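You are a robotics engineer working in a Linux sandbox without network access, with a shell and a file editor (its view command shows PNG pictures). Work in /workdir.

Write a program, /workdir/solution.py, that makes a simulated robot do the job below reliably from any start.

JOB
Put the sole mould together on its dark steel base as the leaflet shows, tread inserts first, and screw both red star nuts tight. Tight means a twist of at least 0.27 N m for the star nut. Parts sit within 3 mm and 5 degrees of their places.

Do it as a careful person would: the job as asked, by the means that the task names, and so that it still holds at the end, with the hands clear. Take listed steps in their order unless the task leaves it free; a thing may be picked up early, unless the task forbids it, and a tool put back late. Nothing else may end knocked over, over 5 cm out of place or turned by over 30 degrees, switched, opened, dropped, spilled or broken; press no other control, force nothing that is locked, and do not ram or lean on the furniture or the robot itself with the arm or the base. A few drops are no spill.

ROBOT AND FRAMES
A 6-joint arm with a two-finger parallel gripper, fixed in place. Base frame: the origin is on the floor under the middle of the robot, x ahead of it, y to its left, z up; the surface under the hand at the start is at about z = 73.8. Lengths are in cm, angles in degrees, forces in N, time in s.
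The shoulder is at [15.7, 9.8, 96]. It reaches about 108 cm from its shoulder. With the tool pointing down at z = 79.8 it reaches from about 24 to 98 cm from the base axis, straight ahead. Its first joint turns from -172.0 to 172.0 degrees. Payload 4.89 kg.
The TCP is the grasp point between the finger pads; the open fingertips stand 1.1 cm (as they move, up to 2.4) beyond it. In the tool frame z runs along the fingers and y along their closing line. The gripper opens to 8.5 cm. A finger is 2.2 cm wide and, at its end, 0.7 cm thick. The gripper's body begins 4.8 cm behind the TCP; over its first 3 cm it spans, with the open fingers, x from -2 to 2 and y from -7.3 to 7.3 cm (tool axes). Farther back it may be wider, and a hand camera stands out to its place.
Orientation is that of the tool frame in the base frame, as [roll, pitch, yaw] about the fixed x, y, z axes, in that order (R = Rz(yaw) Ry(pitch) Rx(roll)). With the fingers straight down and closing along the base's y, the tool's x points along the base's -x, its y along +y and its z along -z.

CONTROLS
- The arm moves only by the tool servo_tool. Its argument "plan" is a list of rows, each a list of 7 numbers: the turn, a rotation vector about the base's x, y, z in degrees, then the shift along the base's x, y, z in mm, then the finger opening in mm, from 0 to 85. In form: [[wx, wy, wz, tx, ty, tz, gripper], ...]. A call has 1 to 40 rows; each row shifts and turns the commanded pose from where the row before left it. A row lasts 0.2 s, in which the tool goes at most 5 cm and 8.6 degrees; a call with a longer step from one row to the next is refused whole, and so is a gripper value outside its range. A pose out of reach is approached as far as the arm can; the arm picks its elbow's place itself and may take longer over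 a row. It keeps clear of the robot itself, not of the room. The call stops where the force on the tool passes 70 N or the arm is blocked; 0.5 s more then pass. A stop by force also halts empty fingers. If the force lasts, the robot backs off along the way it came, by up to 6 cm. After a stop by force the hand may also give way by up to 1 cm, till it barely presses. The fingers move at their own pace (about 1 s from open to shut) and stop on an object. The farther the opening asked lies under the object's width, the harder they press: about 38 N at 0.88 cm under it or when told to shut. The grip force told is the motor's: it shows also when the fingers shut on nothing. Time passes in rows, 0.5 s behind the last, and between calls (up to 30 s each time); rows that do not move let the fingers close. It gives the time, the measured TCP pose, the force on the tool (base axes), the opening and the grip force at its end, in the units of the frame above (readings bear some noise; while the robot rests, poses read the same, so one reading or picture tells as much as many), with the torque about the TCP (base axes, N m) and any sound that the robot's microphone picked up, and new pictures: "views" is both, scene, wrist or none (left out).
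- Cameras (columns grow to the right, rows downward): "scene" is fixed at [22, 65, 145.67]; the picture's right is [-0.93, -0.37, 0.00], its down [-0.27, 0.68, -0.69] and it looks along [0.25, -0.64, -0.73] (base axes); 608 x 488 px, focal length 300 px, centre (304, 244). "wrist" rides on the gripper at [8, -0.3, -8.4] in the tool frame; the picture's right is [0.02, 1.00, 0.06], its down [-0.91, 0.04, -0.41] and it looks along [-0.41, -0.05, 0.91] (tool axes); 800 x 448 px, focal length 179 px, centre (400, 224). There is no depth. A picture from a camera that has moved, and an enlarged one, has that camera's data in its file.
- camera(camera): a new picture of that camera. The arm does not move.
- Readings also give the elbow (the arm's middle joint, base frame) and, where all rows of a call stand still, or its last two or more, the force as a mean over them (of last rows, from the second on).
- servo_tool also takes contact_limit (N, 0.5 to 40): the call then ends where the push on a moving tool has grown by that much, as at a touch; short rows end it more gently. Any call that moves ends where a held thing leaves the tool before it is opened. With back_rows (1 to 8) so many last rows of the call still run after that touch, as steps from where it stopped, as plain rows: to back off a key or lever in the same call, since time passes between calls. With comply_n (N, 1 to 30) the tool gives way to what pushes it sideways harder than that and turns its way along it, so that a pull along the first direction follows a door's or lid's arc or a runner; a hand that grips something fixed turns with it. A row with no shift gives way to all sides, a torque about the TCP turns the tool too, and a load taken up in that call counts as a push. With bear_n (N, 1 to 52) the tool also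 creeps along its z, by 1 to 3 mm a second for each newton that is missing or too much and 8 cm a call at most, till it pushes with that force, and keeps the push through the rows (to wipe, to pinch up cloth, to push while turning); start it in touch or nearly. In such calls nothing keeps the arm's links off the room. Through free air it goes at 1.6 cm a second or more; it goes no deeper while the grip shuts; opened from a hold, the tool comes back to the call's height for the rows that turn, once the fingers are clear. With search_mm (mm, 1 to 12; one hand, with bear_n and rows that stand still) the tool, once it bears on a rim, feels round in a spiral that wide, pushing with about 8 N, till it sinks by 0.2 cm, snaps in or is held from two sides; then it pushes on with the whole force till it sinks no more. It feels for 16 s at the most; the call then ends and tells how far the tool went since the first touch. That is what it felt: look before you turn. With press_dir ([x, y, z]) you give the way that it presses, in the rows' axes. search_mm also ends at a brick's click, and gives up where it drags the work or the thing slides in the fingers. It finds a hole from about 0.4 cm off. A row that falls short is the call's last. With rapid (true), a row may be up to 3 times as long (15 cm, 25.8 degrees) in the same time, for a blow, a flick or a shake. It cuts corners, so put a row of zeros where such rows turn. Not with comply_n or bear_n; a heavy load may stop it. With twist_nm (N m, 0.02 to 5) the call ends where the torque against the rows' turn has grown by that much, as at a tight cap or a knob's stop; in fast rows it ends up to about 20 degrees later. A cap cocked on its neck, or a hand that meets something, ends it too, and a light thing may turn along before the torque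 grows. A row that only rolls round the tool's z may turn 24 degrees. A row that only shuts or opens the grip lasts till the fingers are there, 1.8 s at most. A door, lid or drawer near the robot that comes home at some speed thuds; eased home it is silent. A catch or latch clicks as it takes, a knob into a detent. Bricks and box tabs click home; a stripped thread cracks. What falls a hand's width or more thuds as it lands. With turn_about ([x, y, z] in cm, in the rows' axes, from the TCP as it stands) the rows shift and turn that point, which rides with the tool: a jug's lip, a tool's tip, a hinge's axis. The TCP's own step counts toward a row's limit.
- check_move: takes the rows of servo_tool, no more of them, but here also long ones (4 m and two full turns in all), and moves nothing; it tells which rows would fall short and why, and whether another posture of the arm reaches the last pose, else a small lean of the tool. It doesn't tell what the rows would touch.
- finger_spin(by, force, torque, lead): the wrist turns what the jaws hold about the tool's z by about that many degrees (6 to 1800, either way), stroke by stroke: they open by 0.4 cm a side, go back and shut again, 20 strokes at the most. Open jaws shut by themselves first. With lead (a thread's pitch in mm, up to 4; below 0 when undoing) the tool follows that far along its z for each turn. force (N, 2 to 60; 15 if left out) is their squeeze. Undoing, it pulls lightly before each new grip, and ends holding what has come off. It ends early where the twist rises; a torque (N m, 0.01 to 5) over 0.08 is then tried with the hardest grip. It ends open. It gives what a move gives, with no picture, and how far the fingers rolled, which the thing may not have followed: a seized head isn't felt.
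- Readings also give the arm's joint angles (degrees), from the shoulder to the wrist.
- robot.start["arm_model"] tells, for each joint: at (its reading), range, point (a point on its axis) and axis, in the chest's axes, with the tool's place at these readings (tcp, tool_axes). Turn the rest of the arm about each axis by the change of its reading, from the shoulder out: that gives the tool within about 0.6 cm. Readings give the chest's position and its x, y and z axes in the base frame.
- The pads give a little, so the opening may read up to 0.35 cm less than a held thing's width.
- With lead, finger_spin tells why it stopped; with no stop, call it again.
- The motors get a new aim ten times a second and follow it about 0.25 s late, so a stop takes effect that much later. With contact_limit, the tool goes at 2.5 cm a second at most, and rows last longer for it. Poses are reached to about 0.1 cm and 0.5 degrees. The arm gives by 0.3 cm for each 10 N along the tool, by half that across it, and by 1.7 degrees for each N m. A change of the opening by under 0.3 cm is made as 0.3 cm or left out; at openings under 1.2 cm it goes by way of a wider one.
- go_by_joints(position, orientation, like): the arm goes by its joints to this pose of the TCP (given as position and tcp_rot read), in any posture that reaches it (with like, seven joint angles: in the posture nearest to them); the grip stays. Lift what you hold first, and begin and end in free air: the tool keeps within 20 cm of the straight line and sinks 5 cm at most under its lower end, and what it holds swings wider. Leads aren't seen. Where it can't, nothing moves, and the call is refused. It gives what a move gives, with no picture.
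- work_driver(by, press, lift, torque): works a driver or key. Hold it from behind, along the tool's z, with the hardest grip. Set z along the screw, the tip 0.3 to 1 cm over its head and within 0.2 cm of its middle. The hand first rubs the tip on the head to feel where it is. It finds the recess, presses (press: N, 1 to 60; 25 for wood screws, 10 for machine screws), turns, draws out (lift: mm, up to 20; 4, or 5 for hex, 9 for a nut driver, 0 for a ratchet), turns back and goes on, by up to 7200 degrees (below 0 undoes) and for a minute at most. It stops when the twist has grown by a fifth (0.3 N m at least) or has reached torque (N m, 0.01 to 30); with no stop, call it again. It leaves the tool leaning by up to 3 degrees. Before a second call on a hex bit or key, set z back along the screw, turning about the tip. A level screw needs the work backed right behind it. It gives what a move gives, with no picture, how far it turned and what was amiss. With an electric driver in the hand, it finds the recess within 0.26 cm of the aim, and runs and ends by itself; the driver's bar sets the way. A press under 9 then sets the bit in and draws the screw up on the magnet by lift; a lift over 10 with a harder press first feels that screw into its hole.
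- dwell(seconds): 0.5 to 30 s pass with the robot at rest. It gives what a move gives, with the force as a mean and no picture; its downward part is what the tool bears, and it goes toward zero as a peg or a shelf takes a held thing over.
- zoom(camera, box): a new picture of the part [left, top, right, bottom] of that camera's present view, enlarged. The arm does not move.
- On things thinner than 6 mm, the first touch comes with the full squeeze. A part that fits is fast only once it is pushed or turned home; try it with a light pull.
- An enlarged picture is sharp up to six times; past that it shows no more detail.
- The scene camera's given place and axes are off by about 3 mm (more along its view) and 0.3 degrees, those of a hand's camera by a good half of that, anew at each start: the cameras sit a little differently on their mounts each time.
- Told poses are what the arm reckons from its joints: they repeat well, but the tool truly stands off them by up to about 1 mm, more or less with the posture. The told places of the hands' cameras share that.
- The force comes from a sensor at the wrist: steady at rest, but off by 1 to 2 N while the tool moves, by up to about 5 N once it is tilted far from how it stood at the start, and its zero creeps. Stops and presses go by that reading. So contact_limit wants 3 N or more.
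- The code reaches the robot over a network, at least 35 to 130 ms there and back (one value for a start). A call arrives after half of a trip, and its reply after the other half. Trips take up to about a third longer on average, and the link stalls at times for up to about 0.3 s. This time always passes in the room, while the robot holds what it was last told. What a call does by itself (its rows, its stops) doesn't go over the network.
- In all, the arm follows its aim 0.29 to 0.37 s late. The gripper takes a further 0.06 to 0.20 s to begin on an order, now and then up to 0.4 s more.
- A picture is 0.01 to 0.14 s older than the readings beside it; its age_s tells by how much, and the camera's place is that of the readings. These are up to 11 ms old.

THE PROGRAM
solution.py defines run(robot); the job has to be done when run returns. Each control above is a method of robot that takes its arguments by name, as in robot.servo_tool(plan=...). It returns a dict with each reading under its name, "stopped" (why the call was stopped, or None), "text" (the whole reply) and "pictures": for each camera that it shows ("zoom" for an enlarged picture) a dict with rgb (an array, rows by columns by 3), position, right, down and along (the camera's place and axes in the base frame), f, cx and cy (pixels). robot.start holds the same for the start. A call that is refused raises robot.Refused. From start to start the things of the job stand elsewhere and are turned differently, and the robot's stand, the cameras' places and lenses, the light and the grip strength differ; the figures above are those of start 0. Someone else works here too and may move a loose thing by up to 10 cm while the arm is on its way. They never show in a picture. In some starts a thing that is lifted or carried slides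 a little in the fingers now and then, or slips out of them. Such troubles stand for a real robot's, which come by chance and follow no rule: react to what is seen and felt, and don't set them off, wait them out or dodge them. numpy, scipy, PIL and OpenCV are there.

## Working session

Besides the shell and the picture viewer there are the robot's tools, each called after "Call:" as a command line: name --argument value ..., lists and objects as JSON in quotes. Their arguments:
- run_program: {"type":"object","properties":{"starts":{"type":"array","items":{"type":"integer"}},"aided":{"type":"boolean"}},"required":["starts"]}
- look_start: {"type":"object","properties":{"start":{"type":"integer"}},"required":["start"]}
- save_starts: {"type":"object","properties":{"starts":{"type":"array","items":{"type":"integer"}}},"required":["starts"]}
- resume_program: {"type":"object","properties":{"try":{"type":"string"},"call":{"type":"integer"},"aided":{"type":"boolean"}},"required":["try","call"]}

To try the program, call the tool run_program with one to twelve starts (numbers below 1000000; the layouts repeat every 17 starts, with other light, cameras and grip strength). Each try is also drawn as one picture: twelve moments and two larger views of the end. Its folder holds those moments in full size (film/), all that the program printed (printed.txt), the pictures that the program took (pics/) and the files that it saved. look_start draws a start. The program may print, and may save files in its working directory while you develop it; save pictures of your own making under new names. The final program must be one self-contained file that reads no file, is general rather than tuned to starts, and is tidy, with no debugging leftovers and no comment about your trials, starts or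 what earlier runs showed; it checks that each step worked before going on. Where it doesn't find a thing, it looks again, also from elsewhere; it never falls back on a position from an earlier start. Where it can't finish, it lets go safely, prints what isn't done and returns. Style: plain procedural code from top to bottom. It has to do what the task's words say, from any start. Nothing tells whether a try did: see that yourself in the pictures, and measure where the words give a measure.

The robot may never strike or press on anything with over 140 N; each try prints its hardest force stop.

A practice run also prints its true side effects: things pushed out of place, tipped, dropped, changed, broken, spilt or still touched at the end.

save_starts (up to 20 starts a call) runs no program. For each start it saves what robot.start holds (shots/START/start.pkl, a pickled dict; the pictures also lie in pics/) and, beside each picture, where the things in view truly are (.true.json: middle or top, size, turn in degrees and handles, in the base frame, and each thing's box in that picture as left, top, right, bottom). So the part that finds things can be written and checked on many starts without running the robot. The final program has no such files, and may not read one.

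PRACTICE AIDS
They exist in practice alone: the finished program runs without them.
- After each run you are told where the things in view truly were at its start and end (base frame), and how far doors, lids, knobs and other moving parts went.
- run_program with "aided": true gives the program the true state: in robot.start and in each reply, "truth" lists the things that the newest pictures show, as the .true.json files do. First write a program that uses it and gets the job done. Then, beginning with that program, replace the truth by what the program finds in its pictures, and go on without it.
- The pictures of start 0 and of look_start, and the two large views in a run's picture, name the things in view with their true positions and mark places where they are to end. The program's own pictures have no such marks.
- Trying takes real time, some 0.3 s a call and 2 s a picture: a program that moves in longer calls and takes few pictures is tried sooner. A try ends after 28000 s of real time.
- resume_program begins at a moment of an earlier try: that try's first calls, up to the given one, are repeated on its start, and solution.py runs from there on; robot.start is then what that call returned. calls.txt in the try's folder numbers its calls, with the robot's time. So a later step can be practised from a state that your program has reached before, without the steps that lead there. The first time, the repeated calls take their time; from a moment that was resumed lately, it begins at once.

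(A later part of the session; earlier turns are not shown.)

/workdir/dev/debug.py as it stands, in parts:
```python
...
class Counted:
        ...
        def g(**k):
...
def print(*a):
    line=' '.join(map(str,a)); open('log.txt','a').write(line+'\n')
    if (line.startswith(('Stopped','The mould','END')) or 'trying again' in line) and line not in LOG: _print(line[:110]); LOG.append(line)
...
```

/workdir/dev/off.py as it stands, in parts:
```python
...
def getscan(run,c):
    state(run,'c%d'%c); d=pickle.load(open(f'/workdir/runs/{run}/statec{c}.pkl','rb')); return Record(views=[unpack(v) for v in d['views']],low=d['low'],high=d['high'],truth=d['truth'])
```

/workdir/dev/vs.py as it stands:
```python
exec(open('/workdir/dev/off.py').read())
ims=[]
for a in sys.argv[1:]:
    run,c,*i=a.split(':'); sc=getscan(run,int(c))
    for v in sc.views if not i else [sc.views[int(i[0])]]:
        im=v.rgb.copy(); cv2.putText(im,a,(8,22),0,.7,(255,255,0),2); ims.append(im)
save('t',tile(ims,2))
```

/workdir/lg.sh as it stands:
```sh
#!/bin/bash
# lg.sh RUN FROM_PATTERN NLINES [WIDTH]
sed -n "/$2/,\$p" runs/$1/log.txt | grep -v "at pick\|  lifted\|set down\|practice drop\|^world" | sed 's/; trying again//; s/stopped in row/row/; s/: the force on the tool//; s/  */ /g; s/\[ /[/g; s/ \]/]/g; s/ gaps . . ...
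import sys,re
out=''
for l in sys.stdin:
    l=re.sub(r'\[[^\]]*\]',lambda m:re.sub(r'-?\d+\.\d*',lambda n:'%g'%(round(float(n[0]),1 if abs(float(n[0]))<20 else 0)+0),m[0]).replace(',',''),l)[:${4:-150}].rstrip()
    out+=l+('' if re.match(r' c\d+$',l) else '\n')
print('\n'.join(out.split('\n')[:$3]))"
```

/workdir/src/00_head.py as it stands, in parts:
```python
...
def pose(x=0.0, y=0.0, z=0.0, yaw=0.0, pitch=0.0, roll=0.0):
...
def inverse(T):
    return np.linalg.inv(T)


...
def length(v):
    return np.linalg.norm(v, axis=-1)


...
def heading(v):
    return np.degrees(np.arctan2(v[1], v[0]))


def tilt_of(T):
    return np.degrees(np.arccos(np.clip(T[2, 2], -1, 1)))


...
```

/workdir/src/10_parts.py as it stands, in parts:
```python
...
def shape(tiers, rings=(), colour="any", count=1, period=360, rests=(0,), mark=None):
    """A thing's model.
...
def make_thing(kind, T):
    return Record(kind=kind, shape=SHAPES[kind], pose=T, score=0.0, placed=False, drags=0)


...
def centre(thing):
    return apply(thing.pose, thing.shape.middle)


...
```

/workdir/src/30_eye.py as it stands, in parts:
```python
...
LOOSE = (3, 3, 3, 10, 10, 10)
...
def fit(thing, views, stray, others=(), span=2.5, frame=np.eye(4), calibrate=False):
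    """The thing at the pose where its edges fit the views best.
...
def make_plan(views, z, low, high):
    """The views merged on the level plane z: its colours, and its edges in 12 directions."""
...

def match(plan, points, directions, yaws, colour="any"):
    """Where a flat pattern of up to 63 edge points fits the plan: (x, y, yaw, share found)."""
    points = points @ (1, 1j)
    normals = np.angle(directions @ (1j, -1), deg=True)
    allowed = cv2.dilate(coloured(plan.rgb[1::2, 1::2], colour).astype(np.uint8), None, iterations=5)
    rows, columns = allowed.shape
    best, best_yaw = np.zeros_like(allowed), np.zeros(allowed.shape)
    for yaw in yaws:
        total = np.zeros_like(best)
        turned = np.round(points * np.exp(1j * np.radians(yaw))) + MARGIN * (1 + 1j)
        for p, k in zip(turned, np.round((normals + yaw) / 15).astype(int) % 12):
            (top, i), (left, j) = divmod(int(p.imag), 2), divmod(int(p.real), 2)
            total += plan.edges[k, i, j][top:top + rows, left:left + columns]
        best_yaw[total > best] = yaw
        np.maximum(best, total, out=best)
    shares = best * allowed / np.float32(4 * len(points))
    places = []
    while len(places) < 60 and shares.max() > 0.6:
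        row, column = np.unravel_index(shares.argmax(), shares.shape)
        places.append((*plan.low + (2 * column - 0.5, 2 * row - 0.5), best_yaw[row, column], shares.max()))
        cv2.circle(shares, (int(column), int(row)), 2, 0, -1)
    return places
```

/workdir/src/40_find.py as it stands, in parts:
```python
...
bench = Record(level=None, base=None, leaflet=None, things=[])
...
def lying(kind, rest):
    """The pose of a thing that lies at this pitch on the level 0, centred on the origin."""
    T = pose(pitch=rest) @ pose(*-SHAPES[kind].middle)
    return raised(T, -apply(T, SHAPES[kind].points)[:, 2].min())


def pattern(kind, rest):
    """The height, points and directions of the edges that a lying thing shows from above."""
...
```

Call:
run_program --starts '[20,22,26,27,28]' --aided true

```text
start 20: the program ran to its end; ended at 2594 s after 1516 calls; force stops 0; side effects: none; picture: runs/021_start20/film.png
truly, at the start (base frame, cm): toe tread insert middle [72.4, 42.3, 75.3], turned -23.0 degrees; waist tread insert middle [88.9, 28.5, 75.3], turned 77.0 degrees; heel tread insert middle [46.1, 38.9, 75.3], turned 36.0 degrees; copper size slug middle [68.6, -15.6, 75.5], turned -53.0 degrees; green dotted mould wall middle [61.7, -35.1, 75.5], turned 111.0 degrees; orange dotted mould wall middle [57.7, 24.0, 75.5], turned -76.0 degrees; mould top plate middle [38.1, -34.7, 76.0], turned -114.0 degrees; guide pin middle [71.6, 32.5, 77.7], turned 179.0 degrees; guide pin middle [71.5, 27.5, 77.7], turned 179.0 degrees; vent pin middle [66.7, 35.4, 75.8], turned -73.0 degrees; sprue bush middle [66.5, -3.6, 76.4], turned 55.0 degrees; clamp collar middle [49.8, 29.7, 75.3], turned 109.0 degrees; guide pin middle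 [75.6, -31.6, 77.7], turned 179.0 degrees; guide pin middle [75.5, -36.6, 77.7], turned 179.0 degrees; vent pin middle [66.5, -47.1, 75.5], turned -160.0 degrees; clamp collar middle [47.2, 4.2, 75.3], turned -15.0 degrees
truly, at the end (base frame, cm): toe tread insert middle [56.4, -12.6, 77.7], turned -90.0 degrees; waist tread insert middle [56.5, -7.2, 77.7], turned -91.0 degrees; heel tread insert middle [56.5, -1.4, 77.7], turned -91.0 degrees; copper size slug middle [56.5, -7.2, 77.9], turned -56.0 degrees; green dotted mould wall middle [53.6, -6.7, 77.9], turned -91.0 degrees; orange dotted mould wall middle [59.4, -6.7, 77.9], turned -91.0 degrees; mould top plate middle [44.1, -25.8, 77.4], turned -105.0 degrees; guide pin middle [61.0, 0.2, 77.9], turned 148.0 degrees; guide pin middle [52.0, -13.7, 77.9], turned 168.0 degrees; vent pin middle [66.7, 35.4, 75.8], turned -73.0 degrees; sprue bush middle [66.5, -3.6, 76.4], turned 55.0 degrees; clamp collar middle [49.8, 29.7, 75.3], turned 109.0 degrees; guide pin middle [52.2, 0.3, 77.9], turned -80.0 degrees; guide pin middle [60.8, -13.8, 77.9], turned 179.0 degrees; clamp collar middle [47.2, 4.2, 75.3], turned -15.0 degrees; star nut middle [42.5, 0.0, 75.9], turned 33.0 degrees
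guide pin: the arm was stopped on its way: practice drop; trying again
guide pin: the arm was stopped on its way: stopped in row 4: the held thing left the tool; the commanded pose 
orange wall: the arm was stopped on its way: practice drop; trying again
green wall: the arm was stopped on its way: practice drop; trying again
top plate: the arm was stopped on its way: practice drop; trying again
top plate: the fingers did not close on it; trying again
Stopped: the top plate could not be put in its seat. Not done: top plate, vent pin, sprue bush, collar, star n
END calls 1516 real 2002 cpu 620 MB 282

start 22: the program ran to its end; ended at 1427 s after 660 calls; force stops 0; side effects: none; picture: runs/021_start22/film.png
truly, at the start (base frame, cm): toe tread insert middle [69.5, 10.7, 73.5], turned -149.0 degrees; waist tread insert middle [45.3, 10.6, 73.5], turned 42.0 degrees; heel tread insert middle [49.3, 44.1, 73.5], turned -136.0 degrees; copper size slug middle [69.2, 42.9, 73.7], turned 130.0 degrees; green dotted mould wall middle [71.9, -41.3, 73.8], turned 60.0 degrees; orange dotted mould wall middle [51.8, 22.0, 73.8], turned 5.0 degrees; mould top plate middle [52.0, -48.8, 74.3], turned 87.0 degrees; guide pin middle [81.5, 33.5, 76.0], turned 178.0 degrees; guide pin middle [81.3, 28.5, 76.0], turned 178.0 degrees; vent pin middle [72.0, 46.0, 74.1], turned -104.0 degrees; sprue bush middle [80.1, -6.9, 74.7], turned -107.0 degrees; clamp collar middle [87.7, 22.2, 73.5], turned -173.0 degrees; guide pin middle [83.9, -30.6, 76.0], turned 178.0 degrees; vent pin middle [54.3, -28.3, 74.1], turned 150.0 degrees; clamp collar middle [44.9, -9.0, 73.5], turned -77.0 degrees; star nut middle [64.5, 38.1, 74.1], turned 6.0 degrees
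truly, at the end (base frame, cm): green dotted mould wall middle [62.5, -5.2, 76.2], turned -92.0 degrees; orange dotted mould wall middle [68.2, -5.4, 76.2], turned -92.0 degrees; mould top plate middle [65.3, -5.3, 78.1], turned 88.0 degrees; guide pin middle [61.3, 1.8, 76.2], turned 148.0 degrees; guide pin middle [70.1, 1.5, 76.2], turned 148.0 degrees; vent pin middle [65.0, -10.6, 77.9], turned 150.0 degrees; sprue bush middle [65.3, -5.3, 78.8], turned -139.0 degrees; clamp collar middle [65.0, -16.5, 78.1], turned -176.0 degrees; guide pin middle [69.5, -12.5, 76.2], turned -174.0 degrees; guide pin middle [60.7, -12.1, 76.2], turned -168.0 degrees; vent pin middle [65.5, -0.1, 77.9], turned 116.0 degrees; star nut middle [65.0, -16.4, 79.6], turned 154.0 degrees; star nut middle [65.9, 5.8, 79.6], turned 114.0 degrees; mould leaflet middle [95.4, -2.6, 86.4], turned -88.0 degrees
heel insert: the arm was stopped on its way: practice drop; trying again
orange wall: the arm was stopped on its way: practice drop; trying again
top plate: the arm was stopped on its way: practice drop; trying again
sprue bush: the arm was stopped on its way: practice drop; trying again
collar: the arm was stopped on its way: practice drop; trying again
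star nut: the arm was stopped on its way: practice drop; trying again
The mould is assembled and both star nuts are tight.
END calls 660 real 1053 cpu 104 MB 272

start 26: the program ran to its end; ended at 1191 s after 550 calls; force stops 0; side effects: none; picture: runs/021_start26/film.png
truly, at the start (base frame, cm): toe tread insert middle [38.8, 24.4, 74.2], turned -137.0 degrees; waist tread insert middle [76.0, 42.4, 74.2], turned 40.0 degrees; heel tread insert middle [69.0, -2.9, 74.2], turned 47.0 degrees; copper size slug middle [65.8, 9.0, 74.4], turned -101.0 degrees; green dotted mould wall middle [83.6, -50.2, 74.4], turned 81.0 degrees; orange dotted mould wall middle [54.3, 30.2, 74.4], turned -57.0 degrees; mould top plate middle [34.9, -11.2, 74.9], turned 130.0 degrees; guide pin middle [68.8, 32.3, 76.6], turned 179.0 degrees; guide pin middle [68.8, 27.3, 76.6], turned 179.0 degrees; sprue bush middle [69.8, 47.1, 75.3], turned 126.0 degrees; clamp collar middle [32.0, 7.6, 74.2], turned 81.0 degrees; guide pin middle [73.3, -31.7, 76.6], turned 179.0 degrees; guide pin middle [73.2, -36.7, 76.6], turned 179.0 degrees; vent pin middle [68.3, -13.4, 74.7], turned -42.0 degrees; clamp collar middle [60.8, -26.5, 74.2], turned -161.0 degrees; star nut middle [81.9, 29.0, 74.8], turned -169.0 degrees
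truly, at the end (base frame, cm): green dotted mould wall middle [51.2, -7.0, 76.8], turned -90.0 degrees; mould top plate middle [54.0, -7.1, 78.7], turned 89.0 degrees; vent pin middle [75.5, -10.5, 74.4], turned 176.0 degrees; sprue bush middle [69.8, 47.1, 75.3], turned 126.0 degrees; clamp collar middle [32.0, 7.6, 74.2], turned 81.0 degrees; clamp collar middle [60.8, -26.5, 74.2], turned -161.0 degrees; star nut middle [81.9, 29.0, 74.8], turned -169.0 degrees; star nut middle [51.7, 12.9, 74.8], turned -95.0 degrees; mould leaflet middle [85.8, -10.6, 87.0], turned -91.0 degrees
guide pin: the arm was stopped on its way: practice drop; trying again
orange wall: the arm was stopped on its way: practice drop; trying again
top plate: the arm was stopped on its way: practice drop; trying again
vent pin: the arm was stopped on its way: practice drop; trying again
vent pin: there is no room to grip it; trying again
Stopped: the vent pin could not be put in its seat. Not done: vent pin, sprue bush, collar, star nut, tighteni
END calls 550 real 1089 cpu 439 MB 272

start 27: the program ran to its end; ended at 226 s after 75 calls; force stops 0; side effects: none; picture: runs/021_start27/film.png
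truly, at the start (base frame, cm): toe tread insert middle [49.6, 4.6, 73.5], turned 162.0 degrees; waist tread insert middle [87.7, 51.0, 73.5], turned 40.0 degrees; heel tread insert middle [78.0, 0.0, 73.5], turned 98.0 degrees; copper size slug middle [57.2, 43.5, 73.7], turned -137.0 degrees; green dotted mould wall middle [79.0, -15.4, 73.7], turned 88.0 degrees; orange dotted mould wall middle [49.8, 25.2, 73.7], turned 82.0 degrees; mould top plate middle [50.7, -29.7, 74.2], turned -121.0 degrees; guide pin middle [78.8, 44.4, 75.9], turned -177.0 degrees; vent pin middle [65.5, 27.3, 74.1], turned -163.0 degrees; sprue bush middle [76.7, 10.8, 74.6], turned 73.0 degrees; clamp collar middle [56.0, -5.4, 73.5], turned 68.0 degrees; guide pin middle [86.9, -19.3, 75.9], turned -177.0 degrees; guide pin middle [87.1, -24.3, 75.9], turned -177.0 degrees; vent pin middle [86.0, 4.0, 74.1], turned -176.0 degrees; clamp collar middle [62.9, 25.8, 73.5], turned 142.0 degrees; star nut middle [58.7, 29.7, 74.1], turned -75.0 degrees
truly, at the end (base frame, cm): toe tread insert middle [49.6, 4.6, 73.5], turned 162.0 degrees; waist tread insert middle [87.1, 57.1, 73.5], turned 39.0 degrees; heel tread insert middle [78.0, 0.0, 73.5], turned 98.0 degrees; green dotted mould wall middle [79.0, -15.4, 73.7], turned 88.0 degrees; orange dotted mould wall middle [49.8, 25.2, 73.7], turned 82.0 degrees; mould top plate middle [50.7, -29.7, 74.2], turned -121.0 degrees; guide pin middle [78.8, 44.4, 75.9], turned -177.0 degrees; guide pin middle [79.0, 39.4, 75.9], turned -177.0 degrees; sprue bush middle [76.7, 10.8, 74.6], turned 73.0 degrees; clamp collar middle [56.0, -5.4, 73.5], turned 68.0 degrees; guide pin middle [86.9, -19.3, 75.9], turned -177.0 degrees; guide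 pin middle [87.1, -24.3, 75.9], turned -177.0 degrees; star nut middle [58.7, 29.7, 74.1], turned -75.0 degrees; star nut middle [101.2, -25.1, 74.1], turned 62.0 degrees
waist insert: there is no room to grip it; trying again
Stopped: the waist insert could not be put in its seat. Not done: heel insert, waist insert, toe insert, size 
END calls 75 real 421 cpu 282 MB 271

start 28: the program ran to its end; ended at 872 s after 470 calls; force stops 0; side effects: none; picture: runs/021_start28/film.png
truly, at the start (base frame, cm): toe tread insert middle [43.6, 62.6, 74.5], turned 16.0 degrees; waist tread insert middle [33.8, 57.9, 74.5], turned -131.0 degrees; heel tread insert middle [60.8, 28.7, 74.5], turned 112.0 degrees; copper size slug middle [43.1, 44.3, 74.7], turned 3.0 degrees; green dotted mould wall middle [92.6, -25.4, 74.7], turned 71.0 degrees; orange dotted mould wall middle [38.8, 27.4, 74.7], turned -78.0 degrees; mould top plate middle [41.1, -32.2, 75.2], turned 176.0 degrees; guide pin middle [65.0, 50.3, 76.9], turned -173.0 degrees; guide pin middle [65.5, 45.4, 76.9], turned -173.0 degrees; vent pin middle [48.9, 36.6, 75.0], turned 69.0 degrees; sprue bush middle [66.4, 24.5, 75.6], turned -16.0 degrees; clamp collar middle [53.8, 63.9, 74.5], turned 21.0 degrees; guide pin middle [77.3, -12.7, 76.9], turned -173.0 degrees; guide pin middle [77.9, -17.6, 76.9], turned -173.0 degrees; vent pin middle [54.1, -12.5, 75.0], turned -23.0 degrees; clamp collar middle [71.5, -18.9, 74.5], turned 61.0 degrees
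truly, at the end (base frame, cm): toe tread insert middle [55.8, 3.6, 76.9], turned -83.0 degrees; waist tread insert middle [55.1, 9.0, 76.9], turned -84.0 degrees; heel tread insert middle [54.4, 14.7, 76.9], turned -83.0 degrees; green dotted mould wall middle [92.6, -25.4, 74.7], turned 71.0 degrees; orange dotted mould wall middle [54.3, 12.4, 79.8], turned -83.0 degrees; mould top plate middle [41.1, -32.2, 75.2], turned 176.0 degrees; guide pin middle [50.0, 15.8, 77.1], turned 157.0 degrees; sprue bush middle [66.4, 24.5, 75.6], turned -16.0 degrees; guide pin middle [60.3, 2.9, 77.1], turned -173.0 degrees; guide pin middle [51.6, 1.9, 77.1], turned -56.0 degrees; clamp collar middle [71.5, -18.9, 74.5], turned 61.0 degrees; star nut middle [76.1, 49.0, 75.1], turned -175.0 degrees; star nut middle [39.3, -4.8, 75.1], turned 11.0 degrees; mould leaflet middle [83.4, 12.2, 87.3], turned -86.0 degrees
waist insert: the arm was stopped on its way: practice drop; trying again
guide pin: the arm was stopped on its way: practice drop; trying again
guide pin: the fingers did not close on it; trying again
orange wall: the arm was stopped on its way: practice drop; trying again
orange wall: there is no room to grip it; trying again
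Stopped: the orange wall could not be put in its seat. Not done: orange wall, green wall, top plate, vent pin,
END calls 470 real 733 cpu 231 MB 279
```

```bash
cd /workdir; ./lg.sh 021_start27 "step 0" 12; echo ---; ./lg.sh 020_start27 "step 0" 22; echo --- 26; ./lg.sh 021_start26 "step 11" 30 | uniq; echo --- 28; ./lg.sh 021_start28 "step 8" 20 | uniq; echo --- 20; ./lg.sh 021_start20 "step 10" 32
```

```text
== step 0 calls 35 real 87 cpu 26 MB 271
drag waist insert @ 35 [879 509 735] [881 510 765 24 -20 0] [19.1 -108 0]
 c44 c48 examine [(98 0 -0.5) (98 0 -0.1) (77 180 -0.6)]
drag waist insert @ 48 [873 570 734] [873 568 765 80 -30 0] [19.1 -108 0]
 c57 c61 examine [(98 0 0.2) (98 0 0.1) (78 180 -0.2)]
drag waist insert @ 61 [873 570 735] [873 568 765 80 -30 0] [19.1 -108 0]
 c70 c74 examine [(99 0 0) (98 0 -0.1) (79 180 0.1)]
waist insert: there is no room to grip it
waist insert: there is no room to grip it
waist insert: there is no room to grip it
waist insert: there is no room to grip it
waist insert: there is no room to grip it
---
== step 0 calls 35 real 98 cpu 30 MB 266
drag waist insert @ 35 [879 509 735] [881 510 765 24 -20 0] [19.1 -108 0]
 dragged [20 -107 -3.1] [-1.8 2.7 19.9] None
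 c45waist insert @ 45 at [900 403 735] tilt 0 cost 11.1 pick [899 401 753 40 -10 0] put [661 38 777 -87 -10 0]
 close look 0.96 [0 -0.4 -0.1] [0 0 0]
 gripped 55.2 of 51.5 88.1 [-0.3 -0.3 0.4]
waist insert: the fingers did not close on it
 c59waist insert @ 59 at [900 403 734] tilt 0 cost 11.1 pick [899 401 753 40 -10 0] put [661 38 777 -87 -10 0]
 close look 0.97 [0 -0.5 0.3] [0 0 -0.1]
 gripped 41.9 of 51.5 1.2 [-0.3 1.1 2.5]
waist insert: the fingers did not close on it
 c72drag waist insert @ 72 [984 431 734] [982 430 765 24 -30 0] [-84 -71 0]
 c81drag waist insert @ 81 [984 431 734] [982 430 765 32 -30 0] [-95 -55 0]
 c90waist insert @ 90 at [985 431 735] tilt 0 cost 16.9 pick [976 424 754 40 -30 0] put [655 379 754 15 -30 0]
 close look 0.96 [0.1 -0.2 -0.2] [0 0 0.2]
 gripped 51.5 of 51.5 80.1 [-0.6 -0.6 1]
 hold 0.96 [0.9 -0.1 -0.8] [0 0.7 -0.1] 51.5
 over [656 379] [0.2 -0.1 3.2] [0.1 -0.1 -0.1] drop 0.8 [0.1 -0.4 -1] 202.2
 down [656 379] -0.1 [-0.2 -0.3 -0.7] [0 0.1 0] None 203.6
 after 0.98 [0.8 0.2 0] [0 0 -0.6]
waist insert @ 108 at [667 383 735] tilt 0 cost 7.6 pick [658 380 752 14.4 0 0] put [661 45 776 -87 0 0]
 close look 0.97 [0.2 -0.1 0] [0 0 -0.2]
--- 26
== step 11 calls 426 real 478 cpu 65 MB 272
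 c430 examine [(100 0 0.3) (100 0 0.4) (57 92 -0.2)]
vent pin @ 430 at [683 -133 751] tilt 0 cost 3.6 pick [683 -133 769 -30 0 0] put [540 -18.2 807 -76 0 0]
 close look 1.0 [-0.1 0 0] [0 0 0]
 gripped 13.6 of 13.9 26.7 [-0.6 0.1 0.6]
 hold 0.98 [0.2 0.1 0.2] [0 -1.4 0] 13.6
 over [540 -19] [0.1 0.3 10.5] [-0.2 0.2 0] drop 1.5 [-0.4 0.1 0.3] 725.6
 down [540 -19.1] -0.6 [-0.2 0.3 0.5] [-0.1 -0.1 0] None 727.5
 after 1.0 [0.2 -0.6 0] [0 0 -0.1]
 c458 examine [(99 0 39) (99 0 39) (99 0 39)]
== step 12 calls 458 real 509 cpu 68 MB 272
 c462 examine [(100 0 0.1) (100 0 0.1) (55 92 1.9)]
vent pin @ 462 at [781 228 750] tilt 0 cost 3.5 pick [781 228 769 -0.1 0 0] put [539 -122 807 -76 0 0]
 close look 1.0 [-0.1 -0.1 0] [0 0 0]
 gripped 14.0 of 13.9 25.4 [-0.2 0 0.7]
 DROP 14 of 17
 c480 c484 c505 c509 examine [(81 90 0.1) (80 0 -0.1) (79 88 -0.5)]
vent pin: there is no room to grip it
 c513 examine [(84 0 0) (78 95 0.1) (77 90 2)]
vent pin: there is no room to grip it
 c517 examine [(84 0 0) (82 0 0) (81 90 0.4)]
vent pin: there is no room to grip it
 c521 examine [(85 90 0.3) (80 95 0.3) (77 0 -0.1)]
vent pin: there is no room to grip it
 c525 examine [(86 90 0.1) (83 90 2) (82 0 0)]
vent pin: there is no room to grip it
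 c529 examine [(84 90 1.7) (82 90 0) (78 96 -0.1)]
vent pin: there is no room to grip it
 c533 examine [(85 90 -0.2) (84 0 -0.1) (81 94 -0.2)]
vent pin: there is no room to grip it
--- 28
== step 8 calls 282 real 345 cpu 50 MB 268
orange wall @ 282 at [395 278 747] tilt 0 cost 7.4 pick [395 290 768 102 0 0] put [588 113 792 97 0 0]
 close look 0.87 [-0.3 -0.1 0] [0 0 0]
 gripped 33.6 of 32.9 50.8 [-0.4 -0.5 0]
 DROP 9 of 12
 c299 c303 c324 c328 examine [(69 0 0.2)]
 c349 c370 c374 examine []
 c378 examine []
orange wall: there is no room to grip it
 c382 examine [(70 0 0.2)]
 c386 c390 examine [(69 0 0.2)]
 c394 c415 c436 c440 examine []
 c461 c465 examine []
orange wall: there is no room to grip it
 c469 examine [(71 0 -0.1)]
orange wall: there is no room to grip it
--- 20
== step 10 calls 449 real 573 cpu 98 MB 268
top plate @ 449 at [381 -347 751] tilt 0 cost 3.3 pick [381 -347 780 -114 0 0] put [565 -67 819 -91 0 0]
 close look 0.94 [0 0 0] [0 0 0]
 gripped 28.1 of 28.0 60.1 [-1.1 1.6 8.7]
 DROP 5 of 14
 c467 c471 examine [(49 5 30)]
 c475 c496 c517 c538 c542 examine [(52 5 31)]
 c546 examine [(53 5 30)]
top plate @ 546 at [564 -66 789] tilt 5 cost 4.7 pick [567 -66 817 -91 0 -5.3] put [565 -67 819 -91 0.7 0]
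 close look 0.53 [0 0 0] [0 0 0]
 gripped 18.4 of 28.0 0.0 [-0.3 -0.7 2.2]
top plate: the fingers did not close on it
 c560 c564 c585 c589 examine [(50 5 30)]
 c610 c614 examine [(52 5 31)]
 c635top plate @ 635 at [564 -66 789] tilt 5 cost 4.6 pick [567 -66 817 -91 0 -4.9] put [565 -67 819 -91 0.6 0]
 close look 0.52 [0 0 0] [0 0 0]
 gripped 17.9 of 28.0 0.0 [-0.7 -0.4 1.4]
top plate: the fingers did not close on it
 c649 c653 c674 c678 examine [(53 5 31)]
 c699 c703 examine [(51 5 31) (46 5 31)]
 c724 c728 examine [(50 5 30)]
 c732 examine [(47 5 31)]
 c736 examine []
top plate @ 736 at [565 -66 789] tilt 5 cost 4.6 pick [567 -66 817 -91 0 -5.3] put [565 -67 819 -91 0.5 0]
 close look 0.53 [0 0 0] [0 0 0]
 gripped 18.4 of 28.0 0.1 [0.1 -0.6 1.4]
top plate: the fingers did not close on it
 c751 c755 c776 c780 examine [(48 5 30)]
 c801 c822 c826 examine [(49 5 30)]
 c830 examine [(52 5 31)]
top plate @ 830 at [564 -66 789] tilt 5 cost 4.5 pick [567 -66 817 -91 0 -4.7] put [565 -67 819 -91 0.8 0]
 close look 0.52 [0 0 0] [0 0 0]
```

```bash
cd /workdir/dev && python vs.py 021_start28:299:0 021_start20:467:0 021_start26:509:0 021_start26:509:1; sed -n 36,46p ../runs/021_start27/calls.txt | cut -c1-330; echo; sed -n 46,62p ../runs/020_start27/calls.txt | cut -c1-300;  sed -n 72,80p ../runs/020_start27/calls.txt | cut -c1-300
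```

```text
36 86.9 s servo_tool
37 89.0 s servo_tool
38 91.5 s servo_tool
39 93.3 s servo_tool
40 95.8 s servo_tool
41 98.0 s servo_tool
42 98.0 s zoom
43 100.4 s servo_tool
44 100.5 s zoom
45 103.7 s servo_tool
46 103.8 s zoom

46 107.2 s servo_tool
47 108.6 s servo_tool
48 108.7 s zoom
49 109.7 s servo_tool
50 111.2 s servo_tool
51 112.2 s servo_tool
52 114.3 s servo_tool
53 115.8 s servo_tool
54 117.0 s servo_tool
55 119.7 s servo_tool
56 121.0 s servo_tool
57 121.1 s zoom
58 123.5 s servo_tool
59 123.5 s zoom
60 126.6 s servo_tool
61 128.0 s servo_tool
62 128.0 s zoom
72 142.1 s zoom
73 145.9 s servo_tool
74 148.0 s servo_tool
75 150.8 s servo_tool
76 152.5 s servo_tool
77 156.5 s servo_tool
78 158.6 s servo_tool
79 158.7 s zoom
80 161.1 s servo_tool
```

View /workdir/pics/t.png

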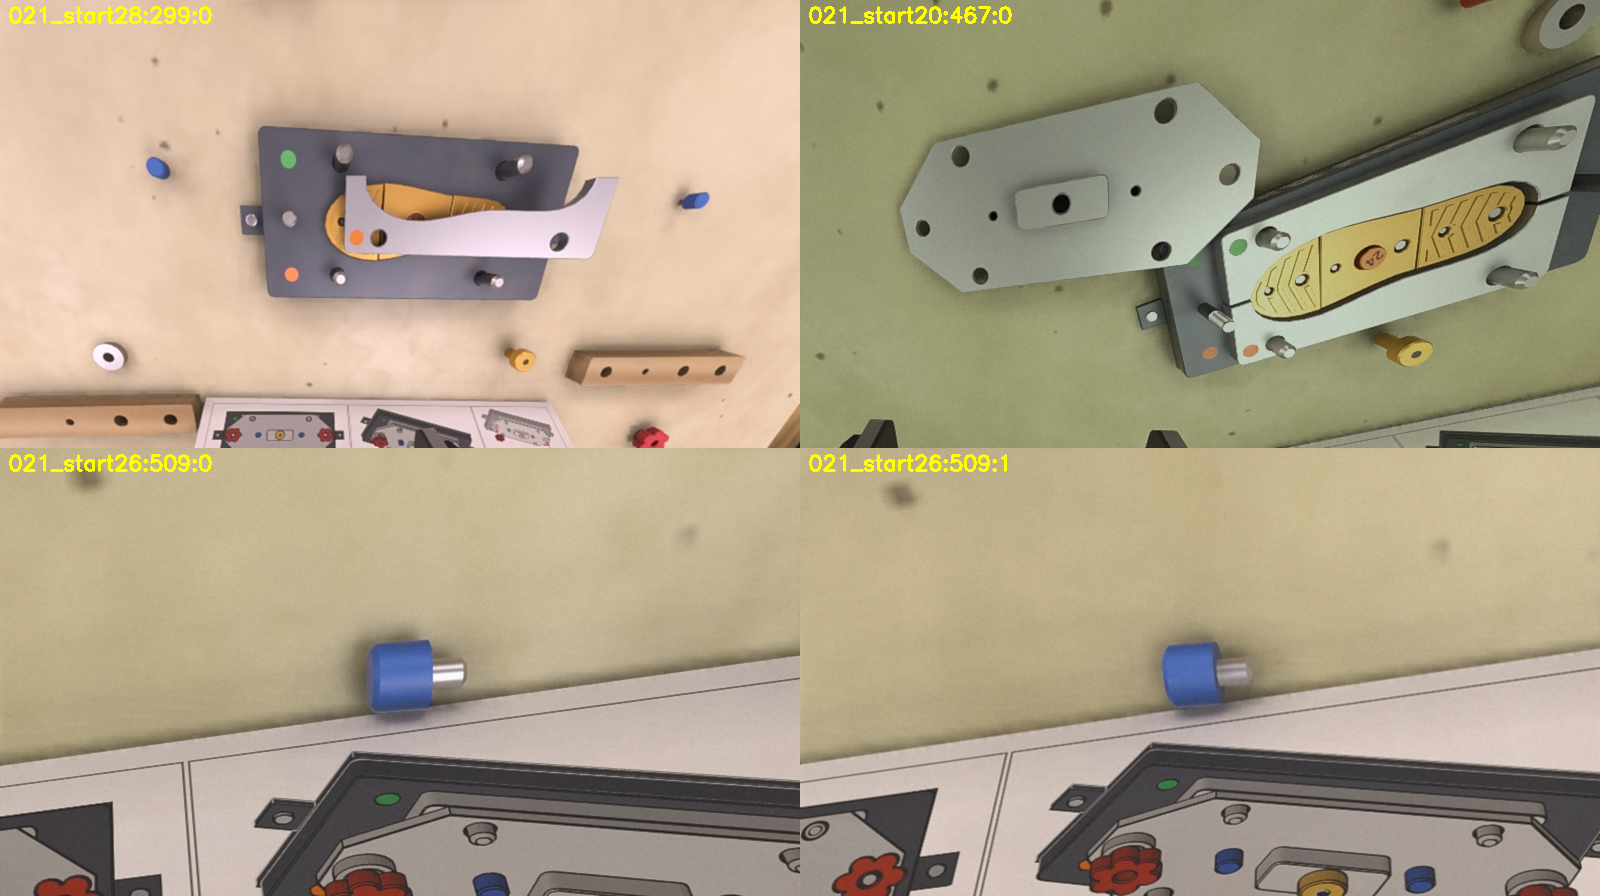

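```bash
cd /workdir/dev && grep -A1 "close look" ../runs/020_start27/log.txt | head -5 | cut -c1-200; sed -i 's/shares.max() > 0.6:/shares.max() > least:/; s/def match(plan, points, directions, yaws, colour="any"):/def match(plan, points, directions, yaws, colour="any", least=0.6):/' ../src/30_eye.py; cat > t23.py <<'E'
from off import *
def aslant(part,scan,step,zs,N=30):
    level,points,directions=pattern(part.kind,0); half=(scan.high-scan.low)/2; G=[]
    yaws=heading(part.pose[:,0])+np.arange(-60,60,120/part.shape.radius)
    for pitch,roll in product(range(-30,31,step),repeat=2):
        if np.hypot(pitch,roll)>32: continue
        frame=pose(*scan.low+half,bench.level+40,0,pitch,roll)
        views=[Record(**{**vars(v),'told':inverse(frame)@v.told}) for v in scan.views]
        for z in zs:
            plan=make_plan(views,z,-half,half)
            G+=[(sh,frame@pose(x,y,z-level,yaw)@lying(part.kind,0)) for x,y,yaw,sh in match(plan,points,directions,yaws,part.shape.colour,.4)[:2]]
    G.sort(key=lambda g:-g[0]); R=[]
    for i,(sh,T) in enumerate(G[:N]):
        t=make_thing(part.kind,T)
        t=fit(t,scan.views,(9,9,15,15,15,9),span=6); t=fit(t,scan.views,LOOSE); R.append((round(float(t.score),2),i,round(float(sh),2),centre(t).round().tolist(),round(tilt_of(t.pose))))
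    return sorted(R,reverse=True)
for run,c,kind in [('021_start28',299,'orange wall'),('021_start28',303,'orange wall'),('021_start20',467,'top plate'),('021_start20',475,'top plate')]:
    sc=getscan(run,c); P=[t for t in bench.things if t.kind==kind][0]
    for step,zs in [(15,range(-45,46,15)),(10,range(-48,49,12))]:
        t0=time.time(); R=aslant(P,sc,step,zs); print(run,c,step,round(time.time()-t0),sum(r[0]>R[0][0]-.08 for r in R),R[:2],[r for r in R if length(np.subtract(r[3],R[0][3]))>15][:1])
E
python t23.py
```

```text
  close look 0.96 [ 0.01 -0.44 -0.07] [ 0.   -0.   -0.04]
  at pick [ 0.52 -0.08  0.7 ] [-0.09 -0.2   0.22] [-0.5, -0.4, 0.5]
--
  close look 0.97 [ 0.02 -0.46  0.28] [ 0.   -0.01 -0.15]
  at pick [0.11 0.36 0.45] [-0.23 -0.18 -0.03] [-0.3, -0.1, 0.3]
021_start28 299 15 8 10 [(0.87, 25, 0.78, [550.0, 127.0, 798.0], 10), (0.87, 21, 0.81, [550.0, 127.0, 798.0], 10)] [(0.46, 16, 0.86, [551.0, 127.0, 780.0], 3)]
021_start28 299 10 26 14 [(0.88, 14, 0.96, [550.0, 127.0, 798.0], 10), (0.87, 21, 0.93, [550.0, 127.0, 798.0], 10)] []
021_start28 303 15 8 11 [(0.88, 22, 0.76, [551.0, 127.0, 798.0], 10), (0.88, 19, 0.77, [551.0, 127.0, 798.0], 10)] [(0.44, 13, 0.78, [542.0, 121.0, 770.0], 21)]
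021_start28 303 10 25 19 [(0.89, 18, 0.82, [551.0, 127.0, 798.0], 10), (0.88, 29, 0.8, [551.0, 127.0, 798.0], 10)] [(0.41, 27, 0.81, [541.0, 122.0, 771.0], 23)]
021_start20 467 15 11 12 [(0.88, 18, 0.56, [442.0, -257.0, 766.0], 7), (0.88, 15, 0.58, [442.0, -257.0, 766.0], 7)] [(0.49, 9, 0.59, [564.0, -67.0, 785.0], 1)]
021_start20 467 10 32 25 [(0.88, 26, 0.61, [442.0, -257.0, 766.0], 7), (0.88, 24, 0.61, [442.0, -257.0, 766.0], 7)] [(0.43, 7, 0.71, [564.0, -66.0, 785.0], 7)]
021_start20 475 15 11 15 [(0.88, 6, 0.64, [442.0, -257.0, 765.0], 8), (0.87, 20, 0.55, [442.0, -257.0, 765.0], 8)] [(0.46, 5, 0.64, [564.0, -67.0, 787.0], 3)]
021_start20 475 10 32 27 [(0.87, 29, 0.58, [442.0, -257.0, 765.0], 8), (0.87, 28, 0.59, [442.0, -257.0, 765.0], 8)] [(0.46, 15, 0.64, [564.0, -67.0, 787.0], 3)]
```

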